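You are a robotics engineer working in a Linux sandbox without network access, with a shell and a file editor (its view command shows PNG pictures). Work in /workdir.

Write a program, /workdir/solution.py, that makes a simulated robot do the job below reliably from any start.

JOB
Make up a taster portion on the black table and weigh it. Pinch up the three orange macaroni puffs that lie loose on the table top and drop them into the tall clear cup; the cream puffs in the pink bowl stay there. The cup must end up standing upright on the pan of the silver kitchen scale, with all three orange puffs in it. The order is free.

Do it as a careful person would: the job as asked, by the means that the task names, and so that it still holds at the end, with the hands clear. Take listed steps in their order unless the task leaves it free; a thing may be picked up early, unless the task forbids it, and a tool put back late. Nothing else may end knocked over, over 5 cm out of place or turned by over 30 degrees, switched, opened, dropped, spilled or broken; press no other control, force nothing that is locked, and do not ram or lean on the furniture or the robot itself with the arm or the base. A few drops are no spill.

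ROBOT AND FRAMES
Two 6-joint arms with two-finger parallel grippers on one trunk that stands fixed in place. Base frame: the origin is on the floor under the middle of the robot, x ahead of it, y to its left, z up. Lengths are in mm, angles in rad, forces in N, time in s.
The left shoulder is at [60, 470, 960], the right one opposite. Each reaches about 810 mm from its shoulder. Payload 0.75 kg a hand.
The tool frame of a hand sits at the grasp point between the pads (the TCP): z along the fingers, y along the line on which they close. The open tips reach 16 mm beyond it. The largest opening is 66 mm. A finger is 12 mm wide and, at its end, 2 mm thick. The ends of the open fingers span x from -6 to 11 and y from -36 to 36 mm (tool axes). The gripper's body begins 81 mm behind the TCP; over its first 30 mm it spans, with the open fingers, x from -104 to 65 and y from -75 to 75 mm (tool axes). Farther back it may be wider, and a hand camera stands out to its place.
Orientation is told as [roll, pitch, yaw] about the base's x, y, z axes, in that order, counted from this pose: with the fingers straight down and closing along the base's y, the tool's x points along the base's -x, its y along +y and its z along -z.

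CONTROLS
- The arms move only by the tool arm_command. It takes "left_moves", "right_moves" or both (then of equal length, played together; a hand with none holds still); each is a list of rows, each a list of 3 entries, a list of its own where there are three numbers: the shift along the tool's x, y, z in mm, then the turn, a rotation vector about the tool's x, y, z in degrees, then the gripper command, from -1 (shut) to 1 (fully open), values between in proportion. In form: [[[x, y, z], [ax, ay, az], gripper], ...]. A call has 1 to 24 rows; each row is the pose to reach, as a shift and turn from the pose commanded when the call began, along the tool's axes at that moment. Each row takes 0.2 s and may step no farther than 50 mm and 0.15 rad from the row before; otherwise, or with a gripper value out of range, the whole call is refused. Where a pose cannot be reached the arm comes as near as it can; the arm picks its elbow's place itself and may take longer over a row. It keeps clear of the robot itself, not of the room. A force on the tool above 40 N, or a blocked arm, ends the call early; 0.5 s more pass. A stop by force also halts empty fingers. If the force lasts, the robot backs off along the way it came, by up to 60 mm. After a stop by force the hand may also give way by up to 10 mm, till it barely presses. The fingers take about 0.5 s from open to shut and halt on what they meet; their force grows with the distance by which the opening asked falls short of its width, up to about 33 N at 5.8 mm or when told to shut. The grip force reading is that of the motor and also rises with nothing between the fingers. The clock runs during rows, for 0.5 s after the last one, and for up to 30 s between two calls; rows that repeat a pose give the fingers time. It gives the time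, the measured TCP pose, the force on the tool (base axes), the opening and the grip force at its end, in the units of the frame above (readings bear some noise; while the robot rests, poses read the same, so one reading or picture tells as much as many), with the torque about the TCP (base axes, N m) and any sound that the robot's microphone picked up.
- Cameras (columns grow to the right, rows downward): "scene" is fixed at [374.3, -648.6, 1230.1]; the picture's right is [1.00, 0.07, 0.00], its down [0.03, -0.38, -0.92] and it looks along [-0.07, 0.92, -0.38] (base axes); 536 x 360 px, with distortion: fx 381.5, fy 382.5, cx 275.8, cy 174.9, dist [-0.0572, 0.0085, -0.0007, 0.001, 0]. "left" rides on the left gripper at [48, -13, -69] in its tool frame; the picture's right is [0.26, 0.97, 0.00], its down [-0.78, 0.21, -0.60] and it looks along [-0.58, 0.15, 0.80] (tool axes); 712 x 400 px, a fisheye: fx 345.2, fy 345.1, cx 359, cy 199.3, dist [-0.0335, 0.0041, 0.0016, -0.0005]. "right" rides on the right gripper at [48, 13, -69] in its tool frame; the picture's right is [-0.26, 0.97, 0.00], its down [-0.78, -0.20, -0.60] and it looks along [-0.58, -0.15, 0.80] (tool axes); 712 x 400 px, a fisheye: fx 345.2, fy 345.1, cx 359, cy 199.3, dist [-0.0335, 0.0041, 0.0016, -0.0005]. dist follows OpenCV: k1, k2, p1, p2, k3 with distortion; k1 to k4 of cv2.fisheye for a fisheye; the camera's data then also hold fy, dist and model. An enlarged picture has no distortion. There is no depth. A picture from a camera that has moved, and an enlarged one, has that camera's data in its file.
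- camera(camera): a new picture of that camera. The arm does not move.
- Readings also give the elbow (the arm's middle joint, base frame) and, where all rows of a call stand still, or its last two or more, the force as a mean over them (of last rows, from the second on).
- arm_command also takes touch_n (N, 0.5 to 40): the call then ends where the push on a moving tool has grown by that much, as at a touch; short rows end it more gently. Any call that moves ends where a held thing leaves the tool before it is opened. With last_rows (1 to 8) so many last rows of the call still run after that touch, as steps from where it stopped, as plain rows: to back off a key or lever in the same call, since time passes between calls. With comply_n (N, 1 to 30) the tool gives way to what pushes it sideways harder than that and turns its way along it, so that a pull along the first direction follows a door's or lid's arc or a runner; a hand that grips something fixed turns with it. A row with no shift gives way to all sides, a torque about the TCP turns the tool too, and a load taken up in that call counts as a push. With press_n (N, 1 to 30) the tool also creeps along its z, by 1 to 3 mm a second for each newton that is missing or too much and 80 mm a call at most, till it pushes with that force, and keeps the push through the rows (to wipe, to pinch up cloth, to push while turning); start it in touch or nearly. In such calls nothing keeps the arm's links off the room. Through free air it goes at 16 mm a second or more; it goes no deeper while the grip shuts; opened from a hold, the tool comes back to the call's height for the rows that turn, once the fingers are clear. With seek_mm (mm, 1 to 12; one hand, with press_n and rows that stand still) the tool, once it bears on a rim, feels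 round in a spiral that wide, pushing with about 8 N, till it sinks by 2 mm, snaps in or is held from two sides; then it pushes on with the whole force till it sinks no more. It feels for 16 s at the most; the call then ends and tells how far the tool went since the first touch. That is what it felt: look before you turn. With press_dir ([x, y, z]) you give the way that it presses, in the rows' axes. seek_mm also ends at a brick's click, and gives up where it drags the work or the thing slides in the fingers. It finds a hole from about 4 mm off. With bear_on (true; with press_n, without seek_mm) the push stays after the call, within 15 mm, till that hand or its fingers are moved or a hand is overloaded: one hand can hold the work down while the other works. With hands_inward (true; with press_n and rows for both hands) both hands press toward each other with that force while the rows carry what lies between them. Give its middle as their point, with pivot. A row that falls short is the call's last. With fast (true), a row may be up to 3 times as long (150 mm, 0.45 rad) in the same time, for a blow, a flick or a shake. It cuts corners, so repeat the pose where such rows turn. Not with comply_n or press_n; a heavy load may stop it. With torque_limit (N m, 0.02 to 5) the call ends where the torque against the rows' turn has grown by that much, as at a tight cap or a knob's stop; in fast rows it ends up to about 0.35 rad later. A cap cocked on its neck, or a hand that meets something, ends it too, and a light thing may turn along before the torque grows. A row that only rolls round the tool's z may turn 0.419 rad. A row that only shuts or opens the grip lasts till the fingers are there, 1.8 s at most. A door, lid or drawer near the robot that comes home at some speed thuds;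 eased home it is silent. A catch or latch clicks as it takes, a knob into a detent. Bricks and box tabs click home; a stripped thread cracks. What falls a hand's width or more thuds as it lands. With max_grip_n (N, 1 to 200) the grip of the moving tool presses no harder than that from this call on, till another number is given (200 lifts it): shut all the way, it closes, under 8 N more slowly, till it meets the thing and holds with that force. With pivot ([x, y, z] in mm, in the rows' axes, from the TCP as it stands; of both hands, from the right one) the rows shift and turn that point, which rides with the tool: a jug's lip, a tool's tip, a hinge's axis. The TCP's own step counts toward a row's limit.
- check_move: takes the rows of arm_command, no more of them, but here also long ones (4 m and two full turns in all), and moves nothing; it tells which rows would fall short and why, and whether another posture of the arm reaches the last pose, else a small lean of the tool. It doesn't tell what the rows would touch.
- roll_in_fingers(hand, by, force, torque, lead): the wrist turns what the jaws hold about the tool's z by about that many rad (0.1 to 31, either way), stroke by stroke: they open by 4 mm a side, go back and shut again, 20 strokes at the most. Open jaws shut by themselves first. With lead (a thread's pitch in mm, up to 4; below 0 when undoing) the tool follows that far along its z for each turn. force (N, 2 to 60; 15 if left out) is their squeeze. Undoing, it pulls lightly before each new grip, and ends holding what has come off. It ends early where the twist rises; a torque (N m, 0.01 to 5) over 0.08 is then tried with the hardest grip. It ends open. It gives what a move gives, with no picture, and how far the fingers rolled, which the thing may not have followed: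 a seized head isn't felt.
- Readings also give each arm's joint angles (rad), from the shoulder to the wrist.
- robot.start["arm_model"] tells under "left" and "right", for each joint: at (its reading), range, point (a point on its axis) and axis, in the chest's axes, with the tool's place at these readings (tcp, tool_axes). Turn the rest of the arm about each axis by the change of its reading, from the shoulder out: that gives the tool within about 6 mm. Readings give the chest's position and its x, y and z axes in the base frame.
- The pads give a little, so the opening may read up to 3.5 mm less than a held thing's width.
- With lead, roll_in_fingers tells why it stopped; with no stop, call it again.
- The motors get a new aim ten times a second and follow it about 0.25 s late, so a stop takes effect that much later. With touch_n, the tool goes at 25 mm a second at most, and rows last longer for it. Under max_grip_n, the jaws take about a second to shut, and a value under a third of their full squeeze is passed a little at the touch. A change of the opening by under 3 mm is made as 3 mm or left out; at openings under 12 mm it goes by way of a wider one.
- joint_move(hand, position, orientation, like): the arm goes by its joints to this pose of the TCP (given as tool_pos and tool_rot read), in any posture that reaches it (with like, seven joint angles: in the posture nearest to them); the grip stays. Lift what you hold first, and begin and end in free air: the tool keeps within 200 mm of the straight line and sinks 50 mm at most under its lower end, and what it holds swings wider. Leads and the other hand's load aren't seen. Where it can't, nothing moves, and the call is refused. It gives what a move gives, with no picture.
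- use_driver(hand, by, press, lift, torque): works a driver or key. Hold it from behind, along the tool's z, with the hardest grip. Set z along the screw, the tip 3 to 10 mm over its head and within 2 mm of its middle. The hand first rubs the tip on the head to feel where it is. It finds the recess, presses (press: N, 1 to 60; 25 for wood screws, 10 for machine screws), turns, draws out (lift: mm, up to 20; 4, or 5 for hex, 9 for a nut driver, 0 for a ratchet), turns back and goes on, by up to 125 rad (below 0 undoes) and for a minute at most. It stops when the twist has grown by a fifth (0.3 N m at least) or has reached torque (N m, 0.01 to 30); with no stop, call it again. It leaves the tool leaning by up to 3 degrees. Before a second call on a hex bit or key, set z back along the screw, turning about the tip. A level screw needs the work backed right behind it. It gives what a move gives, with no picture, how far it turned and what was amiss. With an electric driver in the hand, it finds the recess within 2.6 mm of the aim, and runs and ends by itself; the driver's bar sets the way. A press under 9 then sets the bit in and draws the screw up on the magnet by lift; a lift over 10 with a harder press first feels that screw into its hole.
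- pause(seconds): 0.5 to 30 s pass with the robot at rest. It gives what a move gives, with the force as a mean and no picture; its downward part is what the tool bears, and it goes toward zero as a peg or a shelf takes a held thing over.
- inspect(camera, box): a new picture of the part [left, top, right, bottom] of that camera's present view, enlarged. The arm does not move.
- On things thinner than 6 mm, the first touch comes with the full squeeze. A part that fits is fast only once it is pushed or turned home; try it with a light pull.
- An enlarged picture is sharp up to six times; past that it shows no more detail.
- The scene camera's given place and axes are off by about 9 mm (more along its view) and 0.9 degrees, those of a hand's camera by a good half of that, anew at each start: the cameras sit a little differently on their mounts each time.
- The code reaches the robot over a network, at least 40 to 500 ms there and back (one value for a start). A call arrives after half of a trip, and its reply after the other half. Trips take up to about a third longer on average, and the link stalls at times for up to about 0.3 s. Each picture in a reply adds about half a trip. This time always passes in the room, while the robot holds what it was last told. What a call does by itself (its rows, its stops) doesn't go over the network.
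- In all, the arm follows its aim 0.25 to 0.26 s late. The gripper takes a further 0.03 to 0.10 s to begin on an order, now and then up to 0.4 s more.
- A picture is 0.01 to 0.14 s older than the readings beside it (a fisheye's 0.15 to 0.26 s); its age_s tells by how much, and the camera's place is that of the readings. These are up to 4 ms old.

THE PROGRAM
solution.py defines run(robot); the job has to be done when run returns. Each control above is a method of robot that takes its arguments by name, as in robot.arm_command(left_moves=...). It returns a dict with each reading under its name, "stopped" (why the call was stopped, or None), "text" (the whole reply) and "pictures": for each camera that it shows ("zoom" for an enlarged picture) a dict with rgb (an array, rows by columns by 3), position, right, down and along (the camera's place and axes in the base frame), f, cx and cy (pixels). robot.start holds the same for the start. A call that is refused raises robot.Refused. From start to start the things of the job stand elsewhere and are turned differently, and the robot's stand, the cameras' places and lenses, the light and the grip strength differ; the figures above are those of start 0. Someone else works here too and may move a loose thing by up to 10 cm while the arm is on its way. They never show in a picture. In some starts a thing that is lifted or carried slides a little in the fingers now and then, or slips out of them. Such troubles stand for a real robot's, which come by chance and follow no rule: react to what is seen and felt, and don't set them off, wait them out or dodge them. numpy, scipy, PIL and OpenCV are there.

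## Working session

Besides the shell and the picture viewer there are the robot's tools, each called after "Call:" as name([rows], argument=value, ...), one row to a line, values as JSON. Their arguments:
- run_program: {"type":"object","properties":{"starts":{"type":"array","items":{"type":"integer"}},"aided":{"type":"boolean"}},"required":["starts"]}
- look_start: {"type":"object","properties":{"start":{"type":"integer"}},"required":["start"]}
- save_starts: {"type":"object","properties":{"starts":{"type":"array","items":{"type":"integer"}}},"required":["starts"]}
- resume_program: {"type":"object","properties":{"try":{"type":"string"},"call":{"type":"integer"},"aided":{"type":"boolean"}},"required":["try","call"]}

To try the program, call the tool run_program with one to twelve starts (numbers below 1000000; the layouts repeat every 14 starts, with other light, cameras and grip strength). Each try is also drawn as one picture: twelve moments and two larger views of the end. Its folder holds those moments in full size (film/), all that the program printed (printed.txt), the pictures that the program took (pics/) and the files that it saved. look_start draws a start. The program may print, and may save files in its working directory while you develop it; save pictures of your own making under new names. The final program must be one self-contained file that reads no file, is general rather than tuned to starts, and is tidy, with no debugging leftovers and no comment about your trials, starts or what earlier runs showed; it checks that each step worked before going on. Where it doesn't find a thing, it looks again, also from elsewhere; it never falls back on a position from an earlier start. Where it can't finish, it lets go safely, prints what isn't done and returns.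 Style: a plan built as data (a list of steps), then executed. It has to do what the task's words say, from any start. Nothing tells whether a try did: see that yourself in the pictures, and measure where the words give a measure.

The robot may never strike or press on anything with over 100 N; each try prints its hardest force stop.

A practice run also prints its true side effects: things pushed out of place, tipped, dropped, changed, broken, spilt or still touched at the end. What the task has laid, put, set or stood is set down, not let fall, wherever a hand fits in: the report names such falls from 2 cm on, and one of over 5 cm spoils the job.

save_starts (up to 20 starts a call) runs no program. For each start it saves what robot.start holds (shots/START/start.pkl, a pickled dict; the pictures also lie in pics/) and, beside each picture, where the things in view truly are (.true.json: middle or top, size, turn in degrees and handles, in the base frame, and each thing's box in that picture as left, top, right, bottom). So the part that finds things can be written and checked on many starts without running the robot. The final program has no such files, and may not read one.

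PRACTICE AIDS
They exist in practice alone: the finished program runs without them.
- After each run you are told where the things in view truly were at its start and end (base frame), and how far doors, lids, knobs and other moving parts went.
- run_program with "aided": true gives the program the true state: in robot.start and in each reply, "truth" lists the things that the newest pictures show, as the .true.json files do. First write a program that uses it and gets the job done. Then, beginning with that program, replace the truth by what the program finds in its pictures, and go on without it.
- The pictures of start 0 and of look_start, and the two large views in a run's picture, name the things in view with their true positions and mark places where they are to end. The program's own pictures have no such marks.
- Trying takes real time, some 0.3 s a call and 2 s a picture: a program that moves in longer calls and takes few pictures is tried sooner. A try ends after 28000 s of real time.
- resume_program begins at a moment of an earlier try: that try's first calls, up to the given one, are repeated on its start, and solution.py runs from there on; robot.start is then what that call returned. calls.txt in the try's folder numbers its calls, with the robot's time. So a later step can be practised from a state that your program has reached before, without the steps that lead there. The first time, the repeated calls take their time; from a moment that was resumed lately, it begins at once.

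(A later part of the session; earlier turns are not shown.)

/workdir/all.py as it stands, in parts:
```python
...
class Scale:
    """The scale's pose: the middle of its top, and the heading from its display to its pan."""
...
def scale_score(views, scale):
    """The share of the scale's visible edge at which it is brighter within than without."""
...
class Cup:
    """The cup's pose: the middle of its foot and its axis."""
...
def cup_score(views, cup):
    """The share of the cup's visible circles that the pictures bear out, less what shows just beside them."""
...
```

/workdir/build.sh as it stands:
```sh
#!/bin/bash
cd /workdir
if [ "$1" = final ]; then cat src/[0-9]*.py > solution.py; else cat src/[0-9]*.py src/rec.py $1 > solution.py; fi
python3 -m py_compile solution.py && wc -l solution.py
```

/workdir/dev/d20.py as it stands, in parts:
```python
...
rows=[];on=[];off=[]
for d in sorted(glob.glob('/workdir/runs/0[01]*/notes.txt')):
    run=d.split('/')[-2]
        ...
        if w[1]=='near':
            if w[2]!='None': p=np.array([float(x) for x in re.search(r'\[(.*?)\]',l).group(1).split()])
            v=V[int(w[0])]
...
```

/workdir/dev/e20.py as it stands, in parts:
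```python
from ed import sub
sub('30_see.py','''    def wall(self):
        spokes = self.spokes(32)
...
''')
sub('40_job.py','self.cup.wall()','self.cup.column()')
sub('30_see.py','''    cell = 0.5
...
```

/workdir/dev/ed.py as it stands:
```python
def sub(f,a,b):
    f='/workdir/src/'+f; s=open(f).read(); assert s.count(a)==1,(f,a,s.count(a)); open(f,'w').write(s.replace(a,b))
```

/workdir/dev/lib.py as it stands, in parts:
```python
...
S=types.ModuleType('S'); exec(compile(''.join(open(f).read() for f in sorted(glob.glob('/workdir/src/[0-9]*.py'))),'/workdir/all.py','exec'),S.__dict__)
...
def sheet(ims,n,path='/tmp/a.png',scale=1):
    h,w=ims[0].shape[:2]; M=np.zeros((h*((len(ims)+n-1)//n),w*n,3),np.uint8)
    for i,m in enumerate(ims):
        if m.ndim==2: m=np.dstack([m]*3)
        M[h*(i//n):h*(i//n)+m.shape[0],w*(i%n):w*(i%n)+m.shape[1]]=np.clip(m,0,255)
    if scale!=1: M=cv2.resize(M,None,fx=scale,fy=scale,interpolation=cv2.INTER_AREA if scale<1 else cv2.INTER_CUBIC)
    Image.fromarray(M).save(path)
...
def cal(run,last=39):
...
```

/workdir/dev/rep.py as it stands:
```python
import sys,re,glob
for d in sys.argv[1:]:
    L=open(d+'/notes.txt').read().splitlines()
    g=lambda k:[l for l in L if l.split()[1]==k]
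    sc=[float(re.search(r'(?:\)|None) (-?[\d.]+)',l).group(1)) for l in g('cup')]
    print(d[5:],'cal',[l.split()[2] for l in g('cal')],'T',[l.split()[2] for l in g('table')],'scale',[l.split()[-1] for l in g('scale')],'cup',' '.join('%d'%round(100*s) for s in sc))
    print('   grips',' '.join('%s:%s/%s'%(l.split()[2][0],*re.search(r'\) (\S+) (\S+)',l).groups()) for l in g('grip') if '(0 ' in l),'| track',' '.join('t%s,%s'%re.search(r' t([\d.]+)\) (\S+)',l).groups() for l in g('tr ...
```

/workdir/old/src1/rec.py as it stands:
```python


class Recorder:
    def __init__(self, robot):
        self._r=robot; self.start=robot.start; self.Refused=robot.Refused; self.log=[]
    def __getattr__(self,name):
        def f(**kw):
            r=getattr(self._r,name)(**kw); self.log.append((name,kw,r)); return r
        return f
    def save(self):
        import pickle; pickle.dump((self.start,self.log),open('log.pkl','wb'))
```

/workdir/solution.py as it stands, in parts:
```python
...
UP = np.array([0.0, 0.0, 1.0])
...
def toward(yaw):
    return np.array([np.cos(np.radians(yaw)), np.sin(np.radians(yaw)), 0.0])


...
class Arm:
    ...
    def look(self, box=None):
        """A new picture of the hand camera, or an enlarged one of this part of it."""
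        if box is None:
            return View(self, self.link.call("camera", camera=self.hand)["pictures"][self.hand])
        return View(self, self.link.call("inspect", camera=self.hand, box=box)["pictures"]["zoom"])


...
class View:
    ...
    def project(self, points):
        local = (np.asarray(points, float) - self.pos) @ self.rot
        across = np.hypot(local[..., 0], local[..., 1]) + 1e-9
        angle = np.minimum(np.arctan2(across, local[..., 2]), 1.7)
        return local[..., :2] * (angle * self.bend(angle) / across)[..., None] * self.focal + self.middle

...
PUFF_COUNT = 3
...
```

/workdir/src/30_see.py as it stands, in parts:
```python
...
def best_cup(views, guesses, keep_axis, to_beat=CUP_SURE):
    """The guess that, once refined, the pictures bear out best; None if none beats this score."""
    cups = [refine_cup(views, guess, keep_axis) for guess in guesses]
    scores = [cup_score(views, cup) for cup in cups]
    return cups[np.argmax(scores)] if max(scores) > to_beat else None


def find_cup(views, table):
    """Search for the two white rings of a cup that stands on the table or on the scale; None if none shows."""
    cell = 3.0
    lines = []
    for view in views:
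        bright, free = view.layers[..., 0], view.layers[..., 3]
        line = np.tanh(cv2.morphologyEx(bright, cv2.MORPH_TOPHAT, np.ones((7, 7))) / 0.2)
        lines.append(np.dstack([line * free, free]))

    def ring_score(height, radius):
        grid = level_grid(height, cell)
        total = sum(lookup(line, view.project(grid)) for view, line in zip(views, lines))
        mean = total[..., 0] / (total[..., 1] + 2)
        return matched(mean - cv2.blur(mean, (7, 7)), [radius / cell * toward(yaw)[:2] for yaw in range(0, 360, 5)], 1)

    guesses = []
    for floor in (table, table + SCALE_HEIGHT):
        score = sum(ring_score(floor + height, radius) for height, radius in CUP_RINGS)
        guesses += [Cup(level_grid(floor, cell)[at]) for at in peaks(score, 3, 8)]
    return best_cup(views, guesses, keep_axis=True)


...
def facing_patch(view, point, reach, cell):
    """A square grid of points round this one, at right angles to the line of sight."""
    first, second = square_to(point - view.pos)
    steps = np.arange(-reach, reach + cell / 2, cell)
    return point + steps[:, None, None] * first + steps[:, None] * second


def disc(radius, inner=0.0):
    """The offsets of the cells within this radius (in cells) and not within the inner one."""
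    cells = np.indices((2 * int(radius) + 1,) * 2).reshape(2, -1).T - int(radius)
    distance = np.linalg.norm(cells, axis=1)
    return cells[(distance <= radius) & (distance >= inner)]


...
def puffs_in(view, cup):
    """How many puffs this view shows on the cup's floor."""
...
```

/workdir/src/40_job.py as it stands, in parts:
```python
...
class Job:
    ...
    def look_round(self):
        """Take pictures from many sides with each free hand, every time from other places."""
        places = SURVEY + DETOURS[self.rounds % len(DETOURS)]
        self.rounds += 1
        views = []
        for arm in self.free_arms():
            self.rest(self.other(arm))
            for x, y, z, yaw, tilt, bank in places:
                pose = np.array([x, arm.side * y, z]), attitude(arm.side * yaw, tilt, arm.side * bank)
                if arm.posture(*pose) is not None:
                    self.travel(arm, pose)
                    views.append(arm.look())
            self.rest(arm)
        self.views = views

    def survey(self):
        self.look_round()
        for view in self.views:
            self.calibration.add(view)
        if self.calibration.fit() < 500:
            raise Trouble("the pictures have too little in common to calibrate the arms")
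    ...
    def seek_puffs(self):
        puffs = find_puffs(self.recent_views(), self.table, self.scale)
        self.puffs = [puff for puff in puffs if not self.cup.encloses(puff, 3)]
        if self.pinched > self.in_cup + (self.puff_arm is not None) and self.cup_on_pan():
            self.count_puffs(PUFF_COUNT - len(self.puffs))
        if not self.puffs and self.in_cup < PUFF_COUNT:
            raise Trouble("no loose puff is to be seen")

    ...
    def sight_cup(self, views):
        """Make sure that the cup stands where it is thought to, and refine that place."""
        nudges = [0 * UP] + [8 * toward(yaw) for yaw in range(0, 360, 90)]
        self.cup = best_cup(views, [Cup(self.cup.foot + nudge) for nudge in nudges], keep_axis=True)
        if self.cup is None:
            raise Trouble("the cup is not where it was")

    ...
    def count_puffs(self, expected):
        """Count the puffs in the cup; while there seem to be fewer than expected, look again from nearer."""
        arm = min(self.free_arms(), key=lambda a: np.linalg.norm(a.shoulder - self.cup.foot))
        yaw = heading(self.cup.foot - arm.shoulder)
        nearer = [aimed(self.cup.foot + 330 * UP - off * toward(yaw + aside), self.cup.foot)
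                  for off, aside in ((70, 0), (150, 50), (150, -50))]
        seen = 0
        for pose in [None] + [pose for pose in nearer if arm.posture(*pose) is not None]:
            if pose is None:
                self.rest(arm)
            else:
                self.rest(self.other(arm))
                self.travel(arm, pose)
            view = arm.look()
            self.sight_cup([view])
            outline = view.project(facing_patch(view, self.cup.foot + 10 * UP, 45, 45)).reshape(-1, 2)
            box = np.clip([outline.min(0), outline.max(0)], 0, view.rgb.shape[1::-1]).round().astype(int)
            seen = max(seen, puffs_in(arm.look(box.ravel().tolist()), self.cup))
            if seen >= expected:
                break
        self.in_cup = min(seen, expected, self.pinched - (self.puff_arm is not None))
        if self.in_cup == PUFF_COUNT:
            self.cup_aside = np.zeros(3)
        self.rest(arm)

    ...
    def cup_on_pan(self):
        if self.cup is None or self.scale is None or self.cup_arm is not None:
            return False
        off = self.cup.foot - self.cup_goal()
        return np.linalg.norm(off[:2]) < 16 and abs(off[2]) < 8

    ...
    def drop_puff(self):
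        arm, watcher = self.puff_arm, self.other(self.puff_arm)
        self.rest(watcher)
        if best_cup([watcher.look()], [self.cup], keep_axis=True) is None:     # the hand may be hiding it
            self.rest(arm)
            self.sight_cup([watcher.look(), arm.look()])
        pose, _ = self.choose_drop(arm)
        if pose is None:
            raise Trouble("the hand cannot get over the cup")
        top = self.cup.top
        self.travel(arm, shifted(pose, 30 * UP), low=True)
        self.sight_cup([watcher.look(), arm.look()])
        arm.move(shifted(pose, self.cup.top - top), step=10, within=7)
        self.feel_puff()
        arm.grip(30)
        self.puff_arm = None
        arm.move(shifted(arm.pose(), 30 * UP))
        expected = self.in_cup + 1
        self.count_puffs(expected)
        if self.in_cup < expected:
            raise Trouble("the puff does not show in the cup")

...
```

View /tmp/a.png

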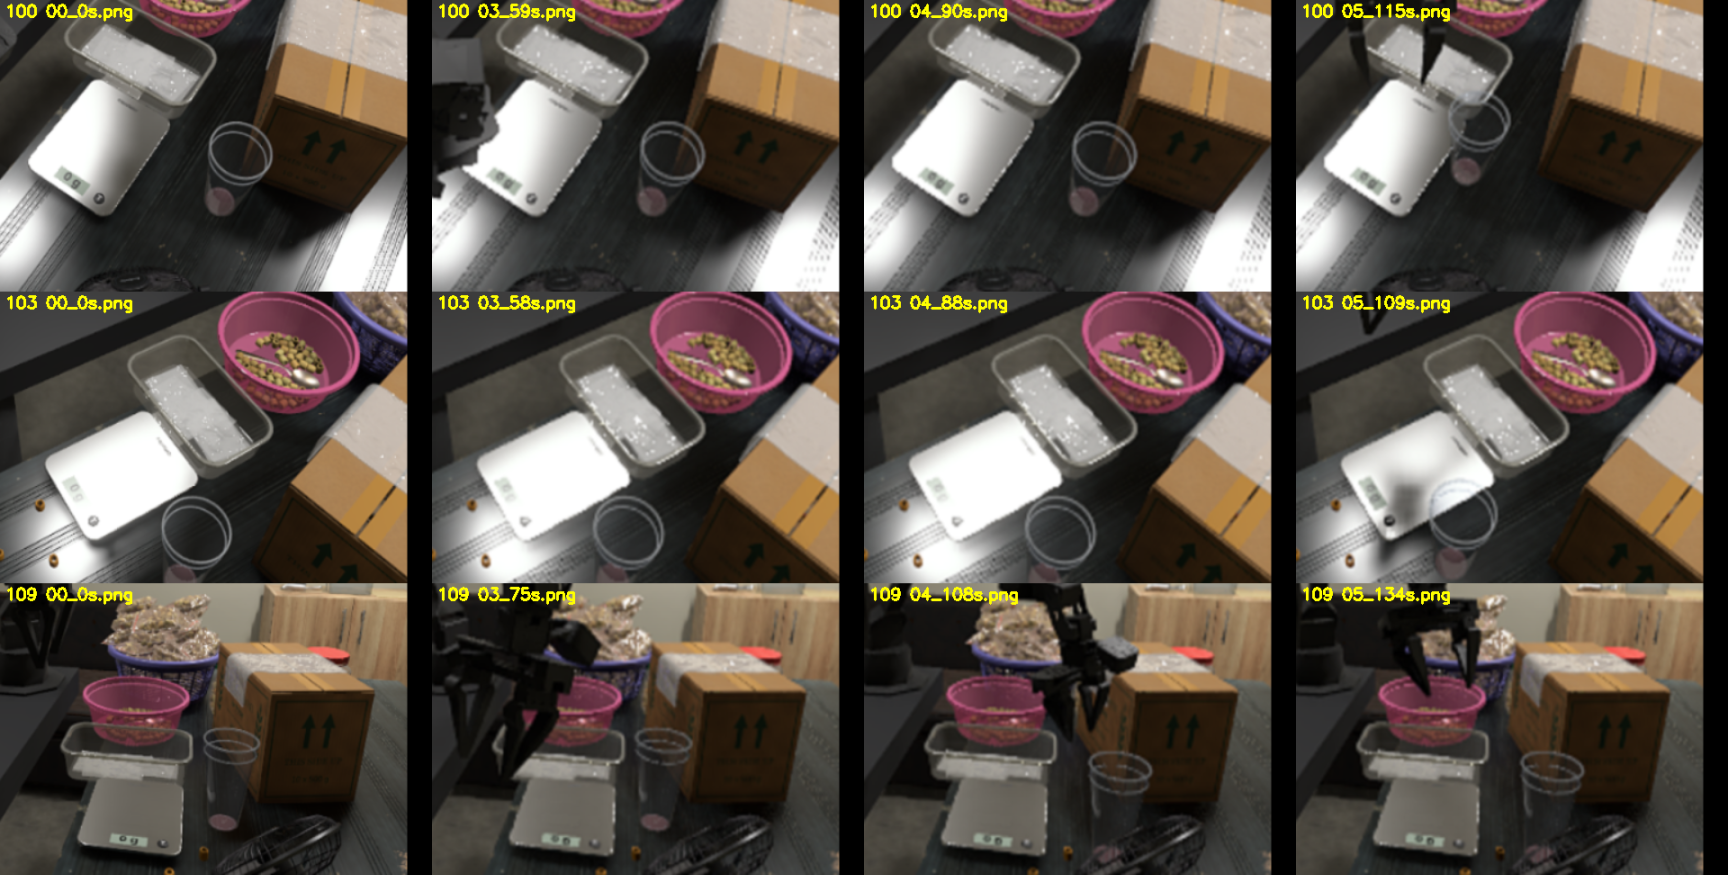

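View /tmp/b.png

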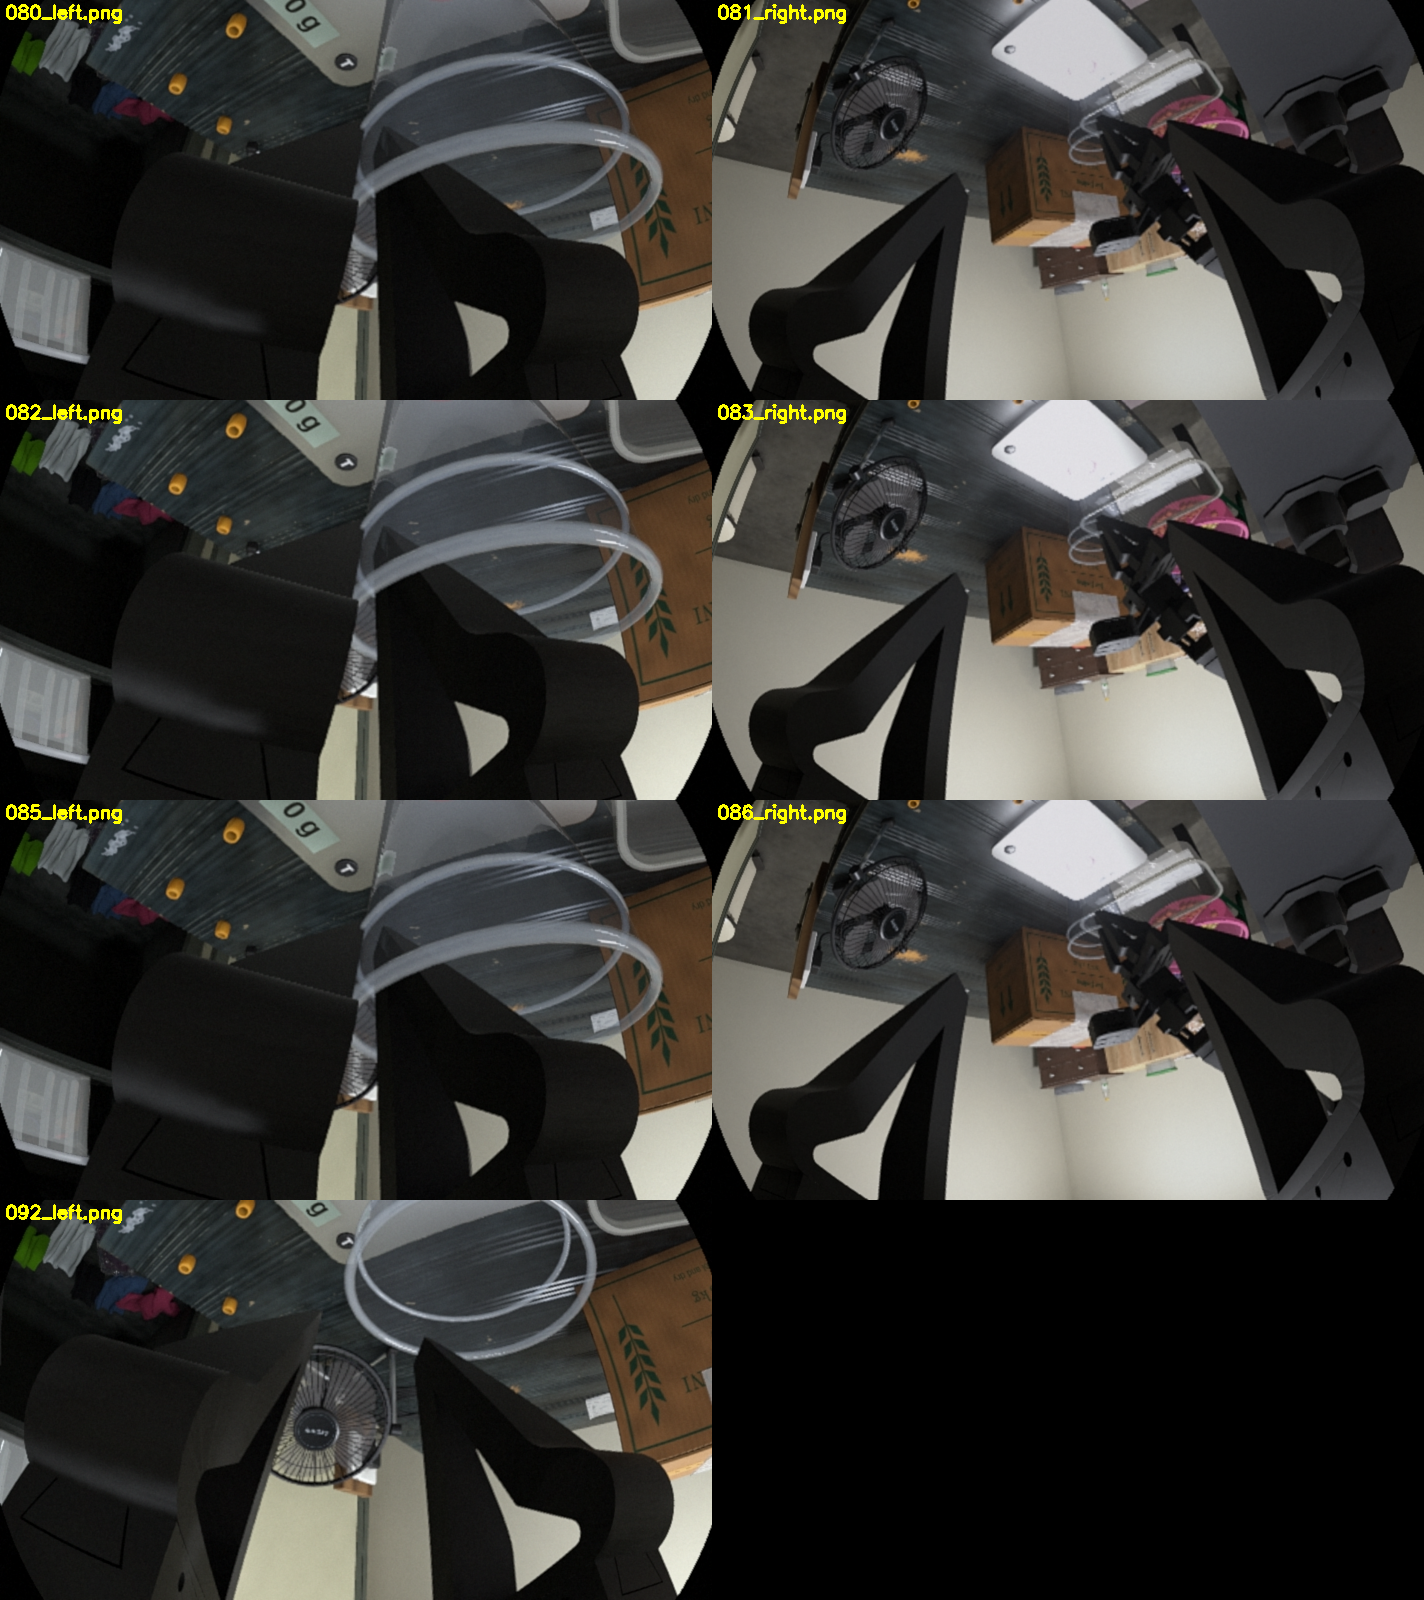

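```bash
cd /workdir/dev && cat > d22.py <<'EOF'
from lib import *
import re,collections
T=collections.defaultdict(list)
for d in sorted(glob.glob('/workdir/runs/0[01]*/notes.txt')):
    run=d.split('/')[-2]
    if run[:3]<'012': continue
    st,log,arms,views=cal(run); V={v.call:v for v in views}
    L=open(d).read().splitlines(); step=''
    for i,l in enumerate(L):
        w=l.split()
        if w[1]=='==': step=re.sub(r'\d+\.?\d*','',' '.join(w[2:]))[:12]; k=0
        if w[1]=='cup' and w[2]!='None' and not (i+1<len(L) and L[i+1].split()[1]=='track'):
            n=int(w[0]); m=int(w[-1]); k+=1
            if m>2: continue
            cup=S.Cup([float(x) for x in re.search(r'\[(.*?)\]',l).group(1).split()])
            vs=[V[c] for c in range(n-m+1,n+1)]
            T[step,k,m].append([S.cup_score(vs,cup)]+[S.cup_score([v],cup) for v in vs])
for k,v in T.items(): print(k,len(v),*[np.percentile(np.array(v)[:,j],[0,10,50]) for j in range(len(v[0]))])
EOF
python3 d22.py
```

```text
('pinch the cu', 1, 1) 33 [0.39 0.4  0.48] [0.39 0.4  0.48]
('pinch the cu', 2, 1) 31 [0.38 0.39 0.42] [0.38 0.39 0.42]
('stand the cu', 1, 2) 29 [0.29 0.32 0.36] [0.37 0.4  0.43] [0.15 0.23 0.27]
('drop puff  i', 1, 1) 85 [0.28 0.45 0.48] [0.28 0.45 0.48]
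('drop puff  i', 2, 2) 85 [0.3  0.47 0.49] [0.2  0.41 0.46] [0.26 0.39 0.43]
('drop puff  i', 3, 1) 73 [0.38 0.43 0.46] [0.38 0.43 0.46]
('drop puff  i', 1, 2) 1 [0.33 0.33 0.33] [0.31 0.31 0.31] [0.31 0.31 0.31]
('withdraw and', 1, 2) 23 [0.36 0.4  0.42] [0.43 0.45 0.46] [0.25 0.29 0.32]
('withdraw and', 2, 1) 23 [0.43 0.45 0.47] [0.43 0.45 0.47]
('find puff  ', 1, 1) 40 [0.42 0.43 0.47] [0.42 0.43 0.47]
```

```bash
cd /workdir/dev && cat > d23.py <<'EOF'
from lib import *
import re,collections
ims=[]
for d in sorted(glob.glob('/workdir/runs/0[01]*/notes.txt')):
    run=d.split('/')[-2]
    if run[:3]<'008': continue
    L=open(d).read().splitlines()
    if not any('grip left (0 4.0)' in l for l in L): continue
    st,log,arms,views=cal(run); V={v.call:v for v in views}; on=False
    for i,l in enumerate(L):
        w=l.split()
        if 'grip left (0 4.0)' in l: on=True
        if w[1]=='count': on=False
        if on and w[1]=='cup' and w[2]!='None':
            n=int(w[0]); m=int(w[-1]) if w[-1].isdigit() else 1
            cup=S.Cup([float(x) for x in re.search(r'\[(.*?)\]',l).group(1).split()])
            vs=[V[c] for c in range(n-m+1,n+1) if c in V]
            print(run,n,round(S.cup_score(vs,cup),2),[(v.arm.hand,round(float(S.cup_score([v],cup)),2),int(np.linalg.norm(v.pos-cup.top))) for v in vs])
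            if m==2: ims+=[v.rgb for v in vs]
sheet(ims[:12],4,scale=0.6)
EOF
python3 d23.py
```

```text
009_start11 119 0.34 [('right', 0.34, 476)]
009_start11 122 0.37 [('right', 0.3, 473), ('left', 0.42, 127)]
009_start11 128 0.48 [('left', 0.48, 323)]
009_start4 126 0.0 [('right', 0.0, 435), ('right', 0.0, 458), ('right', 0.0, 469)]
009_start4 127 0.35 [('right', 0.35, 462)]
009_start4 130 0.4 [('right', 0.34, 462), ('left', 0.42, 122)]
009_start4 136 0.46 [('left', 0.46, 313)]
009_start4 146 0.35 [('right', 0.35, 462)]
009_start4 149 0.38 [('right', 0.33, 462), ('left', 0.41, 118)]
009_start4 155 0.46 [('left', 0.46, 316)]
010_start12 168 0.33 [('right', 0.33, 516)]
010_start12 171 0.39 [('right', 0.32, 516), ('left', 0.44, 124)]
010_start12 177 0.43 [('left', 0.43, 307)]
012_start18 112 0.33 [('right', 0.31, 480), ('left', 0.31, 314)]
012_start18 115 0.38 [('right', 0.31, 480), ('left', 0.44, 125)]
012_start18 121 0.46 [('left', 0.46, 314)]
012_start18 133 0.3 [('right', 0.3, 479)]
012_start18 136 0.38 [('right', 0.3, 480), ('left', 0.46, 121)]
012_start18 142 0.47 [('left', 0.47, 314)]
012_start25 119 0.28 [('right', 0.28, 482)]
012_start25 122 0.36 [('right', 0.28, 483), ('left', 0.44, 129)]
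012_start25 128 0.45 [('left', 0.45, 327)]
012_start26 124 0.32 [('right', 0.32, 500)]
012_start26 127 0.38 [('right', 0.31, 500), ('left', 0.41, 129)]
012_start26 133 0.45 [('left', 0.45, 308)]
015_start5 252 0.34 [('right', 0.34, 463)]
015_start5 255 0.39 [('right', 0.33, 460), ('left', 0.41, 133)]
015_start5 261 0.43 [('left', 0.43, 313)]
016_start2 253 0.28 [('right', 0.28, 430)]
016_start2 257 0.3 [('right', 0.2, 429), ('left', 0.42, 115)]
016_start2 263 0.46 [('left', 0.46, 315)]
```

```bash
cd /workdir/dev && cat > d24.py <<'EOF'
from lib import *
import re,collections
T=collections.defaultdict(list)
for d in sorted(glob.glob('/workdir/runs/0[01]*/notes.txt')):
    run=d.split('/')[-2]
    if run[:3] not in ('008','009','010','012'): continue
    st,log,arms,views=cal(run); V={v.call:v for v in views}
    L=open(d).read().splitlines(); step=''
    for i,l in enumerate(L):
        w=l.split()
        if w[1]=='==': step=re.sub(r'\d+\.?\d*','',' '.join(w[2:]))[:12]
        if w[1]=='scale':
            n=int(w[0]); sc=S.Scale([float(x) for x in re.search(r'\[(.*?)\]',l).group(1).split()],float(w[-2]))
            if step.startswith('find'): T[step].append([float(w[-1])]); continue
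            vs=[V[c] for c in (n-1,n) if c in V]
            if len(vs)==2: T[step].append([S.scale_score(vs,sc)]+[S.scale_score([v],sc) for v in vs])
for k,v in T.items(): print(k,len(v),*[np.percentile(np.array(v)[:,j],[0,10,50]) for j in range(len(v[0]))])
EOF
python3 d24.py; cd ..; python3 dev/rep.py runs/012_* | grep cal | cut -c1-90
```

```text
find the sca 30 [0.82 0.85 0.88]
stand the cu 30 [0.77 0.86 0.94] [0.16 0.43 0.66] [0.87 0.9  0.95]
withdraw and 30 [0.91 0.93 0.95] [0.93 0.95 0.96] [0.86 0.9  0.95]
012_start18 cal ['2888'] T ['721.9'] scale ['0.86', '0.94', '0.95'] cup 53 49 46 35 37 38 
012_start19 cal ['3764'] T ['721.2'] scale ['0.88', '0.86', '0.93'] cup 53 49 40 35 34 36 
012_start20 cal ['3488'] T ['719.1'] scale ['0.88', '0.95', '0.98'] cup 52 48 38 51 50 50 
012_start21 cal ['3996'] T ['717.3'] scale ['0.89', '0.95', '0.97'] cup 54 48 45 37 38 38 
012_start23 cal ['4312'] T ['721.4'] scale ['0.88', '0.96', '0.96'] cup 49 48 45 31 28 28 
012_start24 cal ['3359'] T ['717.5'] scale ['0.88', '0.9', '0.95'] cup 51 44 43 46 43 44 5
012_start25 cal ['2803'] T ['718.5'] scale ['0.88', '0.97', '0.97'] cup 52 50 48 37 37 37 
012_start26 cal ['3420'] T ['722.0'] scale ['0.82', '0.96', '0.96'] cup 45 48 48 18 19 22 
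012_start27 cal ['2692'] T ['722.3'] scale ['0.87', '0.91', '0.96'] cup 52 42 39 45 44 43 
012_start28 cal ['3985'] T ['720.9'] scale ['0.87', '0.86', '0.93'] cup 52 39 40 33 34 32 
012_start29 cal ['3260'] T ['721.9'] scale ['0.9', '0.97', '0.96'] cup 53 46 40 30 21 27 3
012_start30 cal ['3692'] T ['722.2'] scale ['0.9', '0.83', '0.97'] cup 51 46 47 34 33 34 3
```

```bash
cd /workdir/dev && python3 - <<'EOF'
from ed import sub
sub('30_see.py','''def find_cup(views, table):''','''def cup_near(views, cup):
    """The standing cup that these views together, or else one of them, show near this one; or None."""
    guesses = [Cup(cup.foot)] + [Cup(cup.foot + 8 * toward(yaw)) for yaw in range(0, 360, 90)]
    found = (best_cup(some, guesses, keep_axis=True) for some in [views] + [[view] for view in views])
    return next(filter(None, found), None)


def find_cup(views, table):''')
sub('40_job.py','''        nudges = [0 * UP] + [8 * toward(yaw) for yaw in range(0, 360, 90)]
        self.cup = best_cup(views, [Cup(self.cup.foot + nudge) for nudge in nudges], keep_axis=True)
''','''        self.cup = cup_near(views, self.cup)
''')
sub('40_job.py','''        if best_cup([watcher.look()], [self.cup], keep_axis=True) is None:     # the hand may be hiding it''','''        if cup_near([watcher.look()], self.cup) is None:     # the hand may be hiding it''')
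sub('40_job.py','''        seen = 0
        for pose in''','''        seen, views = 0, []
        for pose in''')
sub('40_job.py','''            view = arm.look()
            self.sight_cup([view])
            outline = view.project(facing_patch(view, self.cup.foot + 10 * UP, 45, 45)).reshape(-1, 2)
            box = np.clip([outline.min(0), outline.max(0)], 0, view.rgb.shape[1::-1]).round().astype(int)
            seen = max(seen, puffs_in(arm.look(box.ravel().tolist()), self.cup))
            if seen >= expected:
                break
        self.in_cup = min(seen, expected, self.pinched - (self.puff_arm is not None))
''','''            views.append(arm.look())
            cup = cup_near(views[-1:], self.cup)
            if cup is not None:
                seen = max(seen, puffs_in(arm.look(box_round(views[-1], cup.foot + 10 * UP, 45)), cup))
            if seen >= expected:
                break
        self.sight_cup(views)
        self.in_cup = min(seen, expected, self.pinched)
''')
sub('40_job.py','''        if self.pinched > self.in_cup + (self.puff_arm is not None) and self.cup_on_pan():
            self.count_puffs(PUFF_COUNT - len(self.puffs))
''','''        if self.pinched > self.in_cup:
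            self.count_puffs(max(PUFF_COUNT - len(self.puffs), 0))
''')
sub('30_see.py','''def disc(radius''','''def box_round(view, point, reach):
    """The part of the picture that shows what is within reach of this point: left, top, right, bottom."""
    corners = view.project(facing_patch(view, point, reach, 2 * reach)).reshape(-1, 2)
    return np.clip([corners.min(0), corners.max(0)], 0, view.rgb.shape[1::-1]).round().astype(int).ravel().tolist()


def disc(radius''')
EOF
cd .. && ./build.sh && grep -n "def count_puffs" -A 28 solution.py
```

```text
1473 solution.py
1115:    def count_puffs(self, expected):
1116-        """Count the puffs in the cup; while there seem to be fewer than expected, look again from nearer."""
1117-        arm = min(self.free_arms(), key=lambda a: np.linalg.norm(a.shoulder - self.cup.foot))
1118-        yaw = heading(self.cup.foot - arm.shoulder)
1119-        nearer = [aimed(self.cup.foot + 330 * UP - off * toward(yaw + aside), self.cup.foot)
1120-                  for off, aside in ((70, 0), (150, 50), (150, -50))]
1121-        seen, views = 0, []
1122-        for pose in [None] + [pose for pose in nearer if arm.posture(*pose) is not None]:
1123-            if pose is None:
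1124-                self.rest(arm)
1125-            else:
1126-                self.rest(self.other(arm))
1127-                self.travel(arm, pose)
1128-            views.append(arm.look())
1129-            cup = cup_near(views[-1:], self.cup)
1130-            if cup is not None:
1131-                seen = max(seen, puffs_in(arm.look(box_round(views[-1], cup.foot + 10 * UP, 45)), cup))
1132-            if seen >= expected:
1133-                break
1134-        self.sight_cup(views)
1135-        self.in_cup = min(seen, expected, self.pinched)
1136-        if self.in_cup == PUFF_COUNT:
1137-            self.cup_aside = np.zeros(3)
1138-        self.rest(arm)
1139-
1140-    # ------------------------------------------------------------ the cup
1141-
1142-    def cup_goal(self):
1143-        return self.scale.pan + self.cup_aside
```

```bash
cd /workdir && ./build.sh final && awk 'length>120{print FILENAME": "FNR": "length}' solution.py; grep -n -i "truth\|pickle\|open(" solution.py; md5sum solution.py; cp solution.py final_candidate_2.py
```

```text
1423 solution.py
5947dbb7fe095f09d39ed9b7ac49d513  solution.py
```

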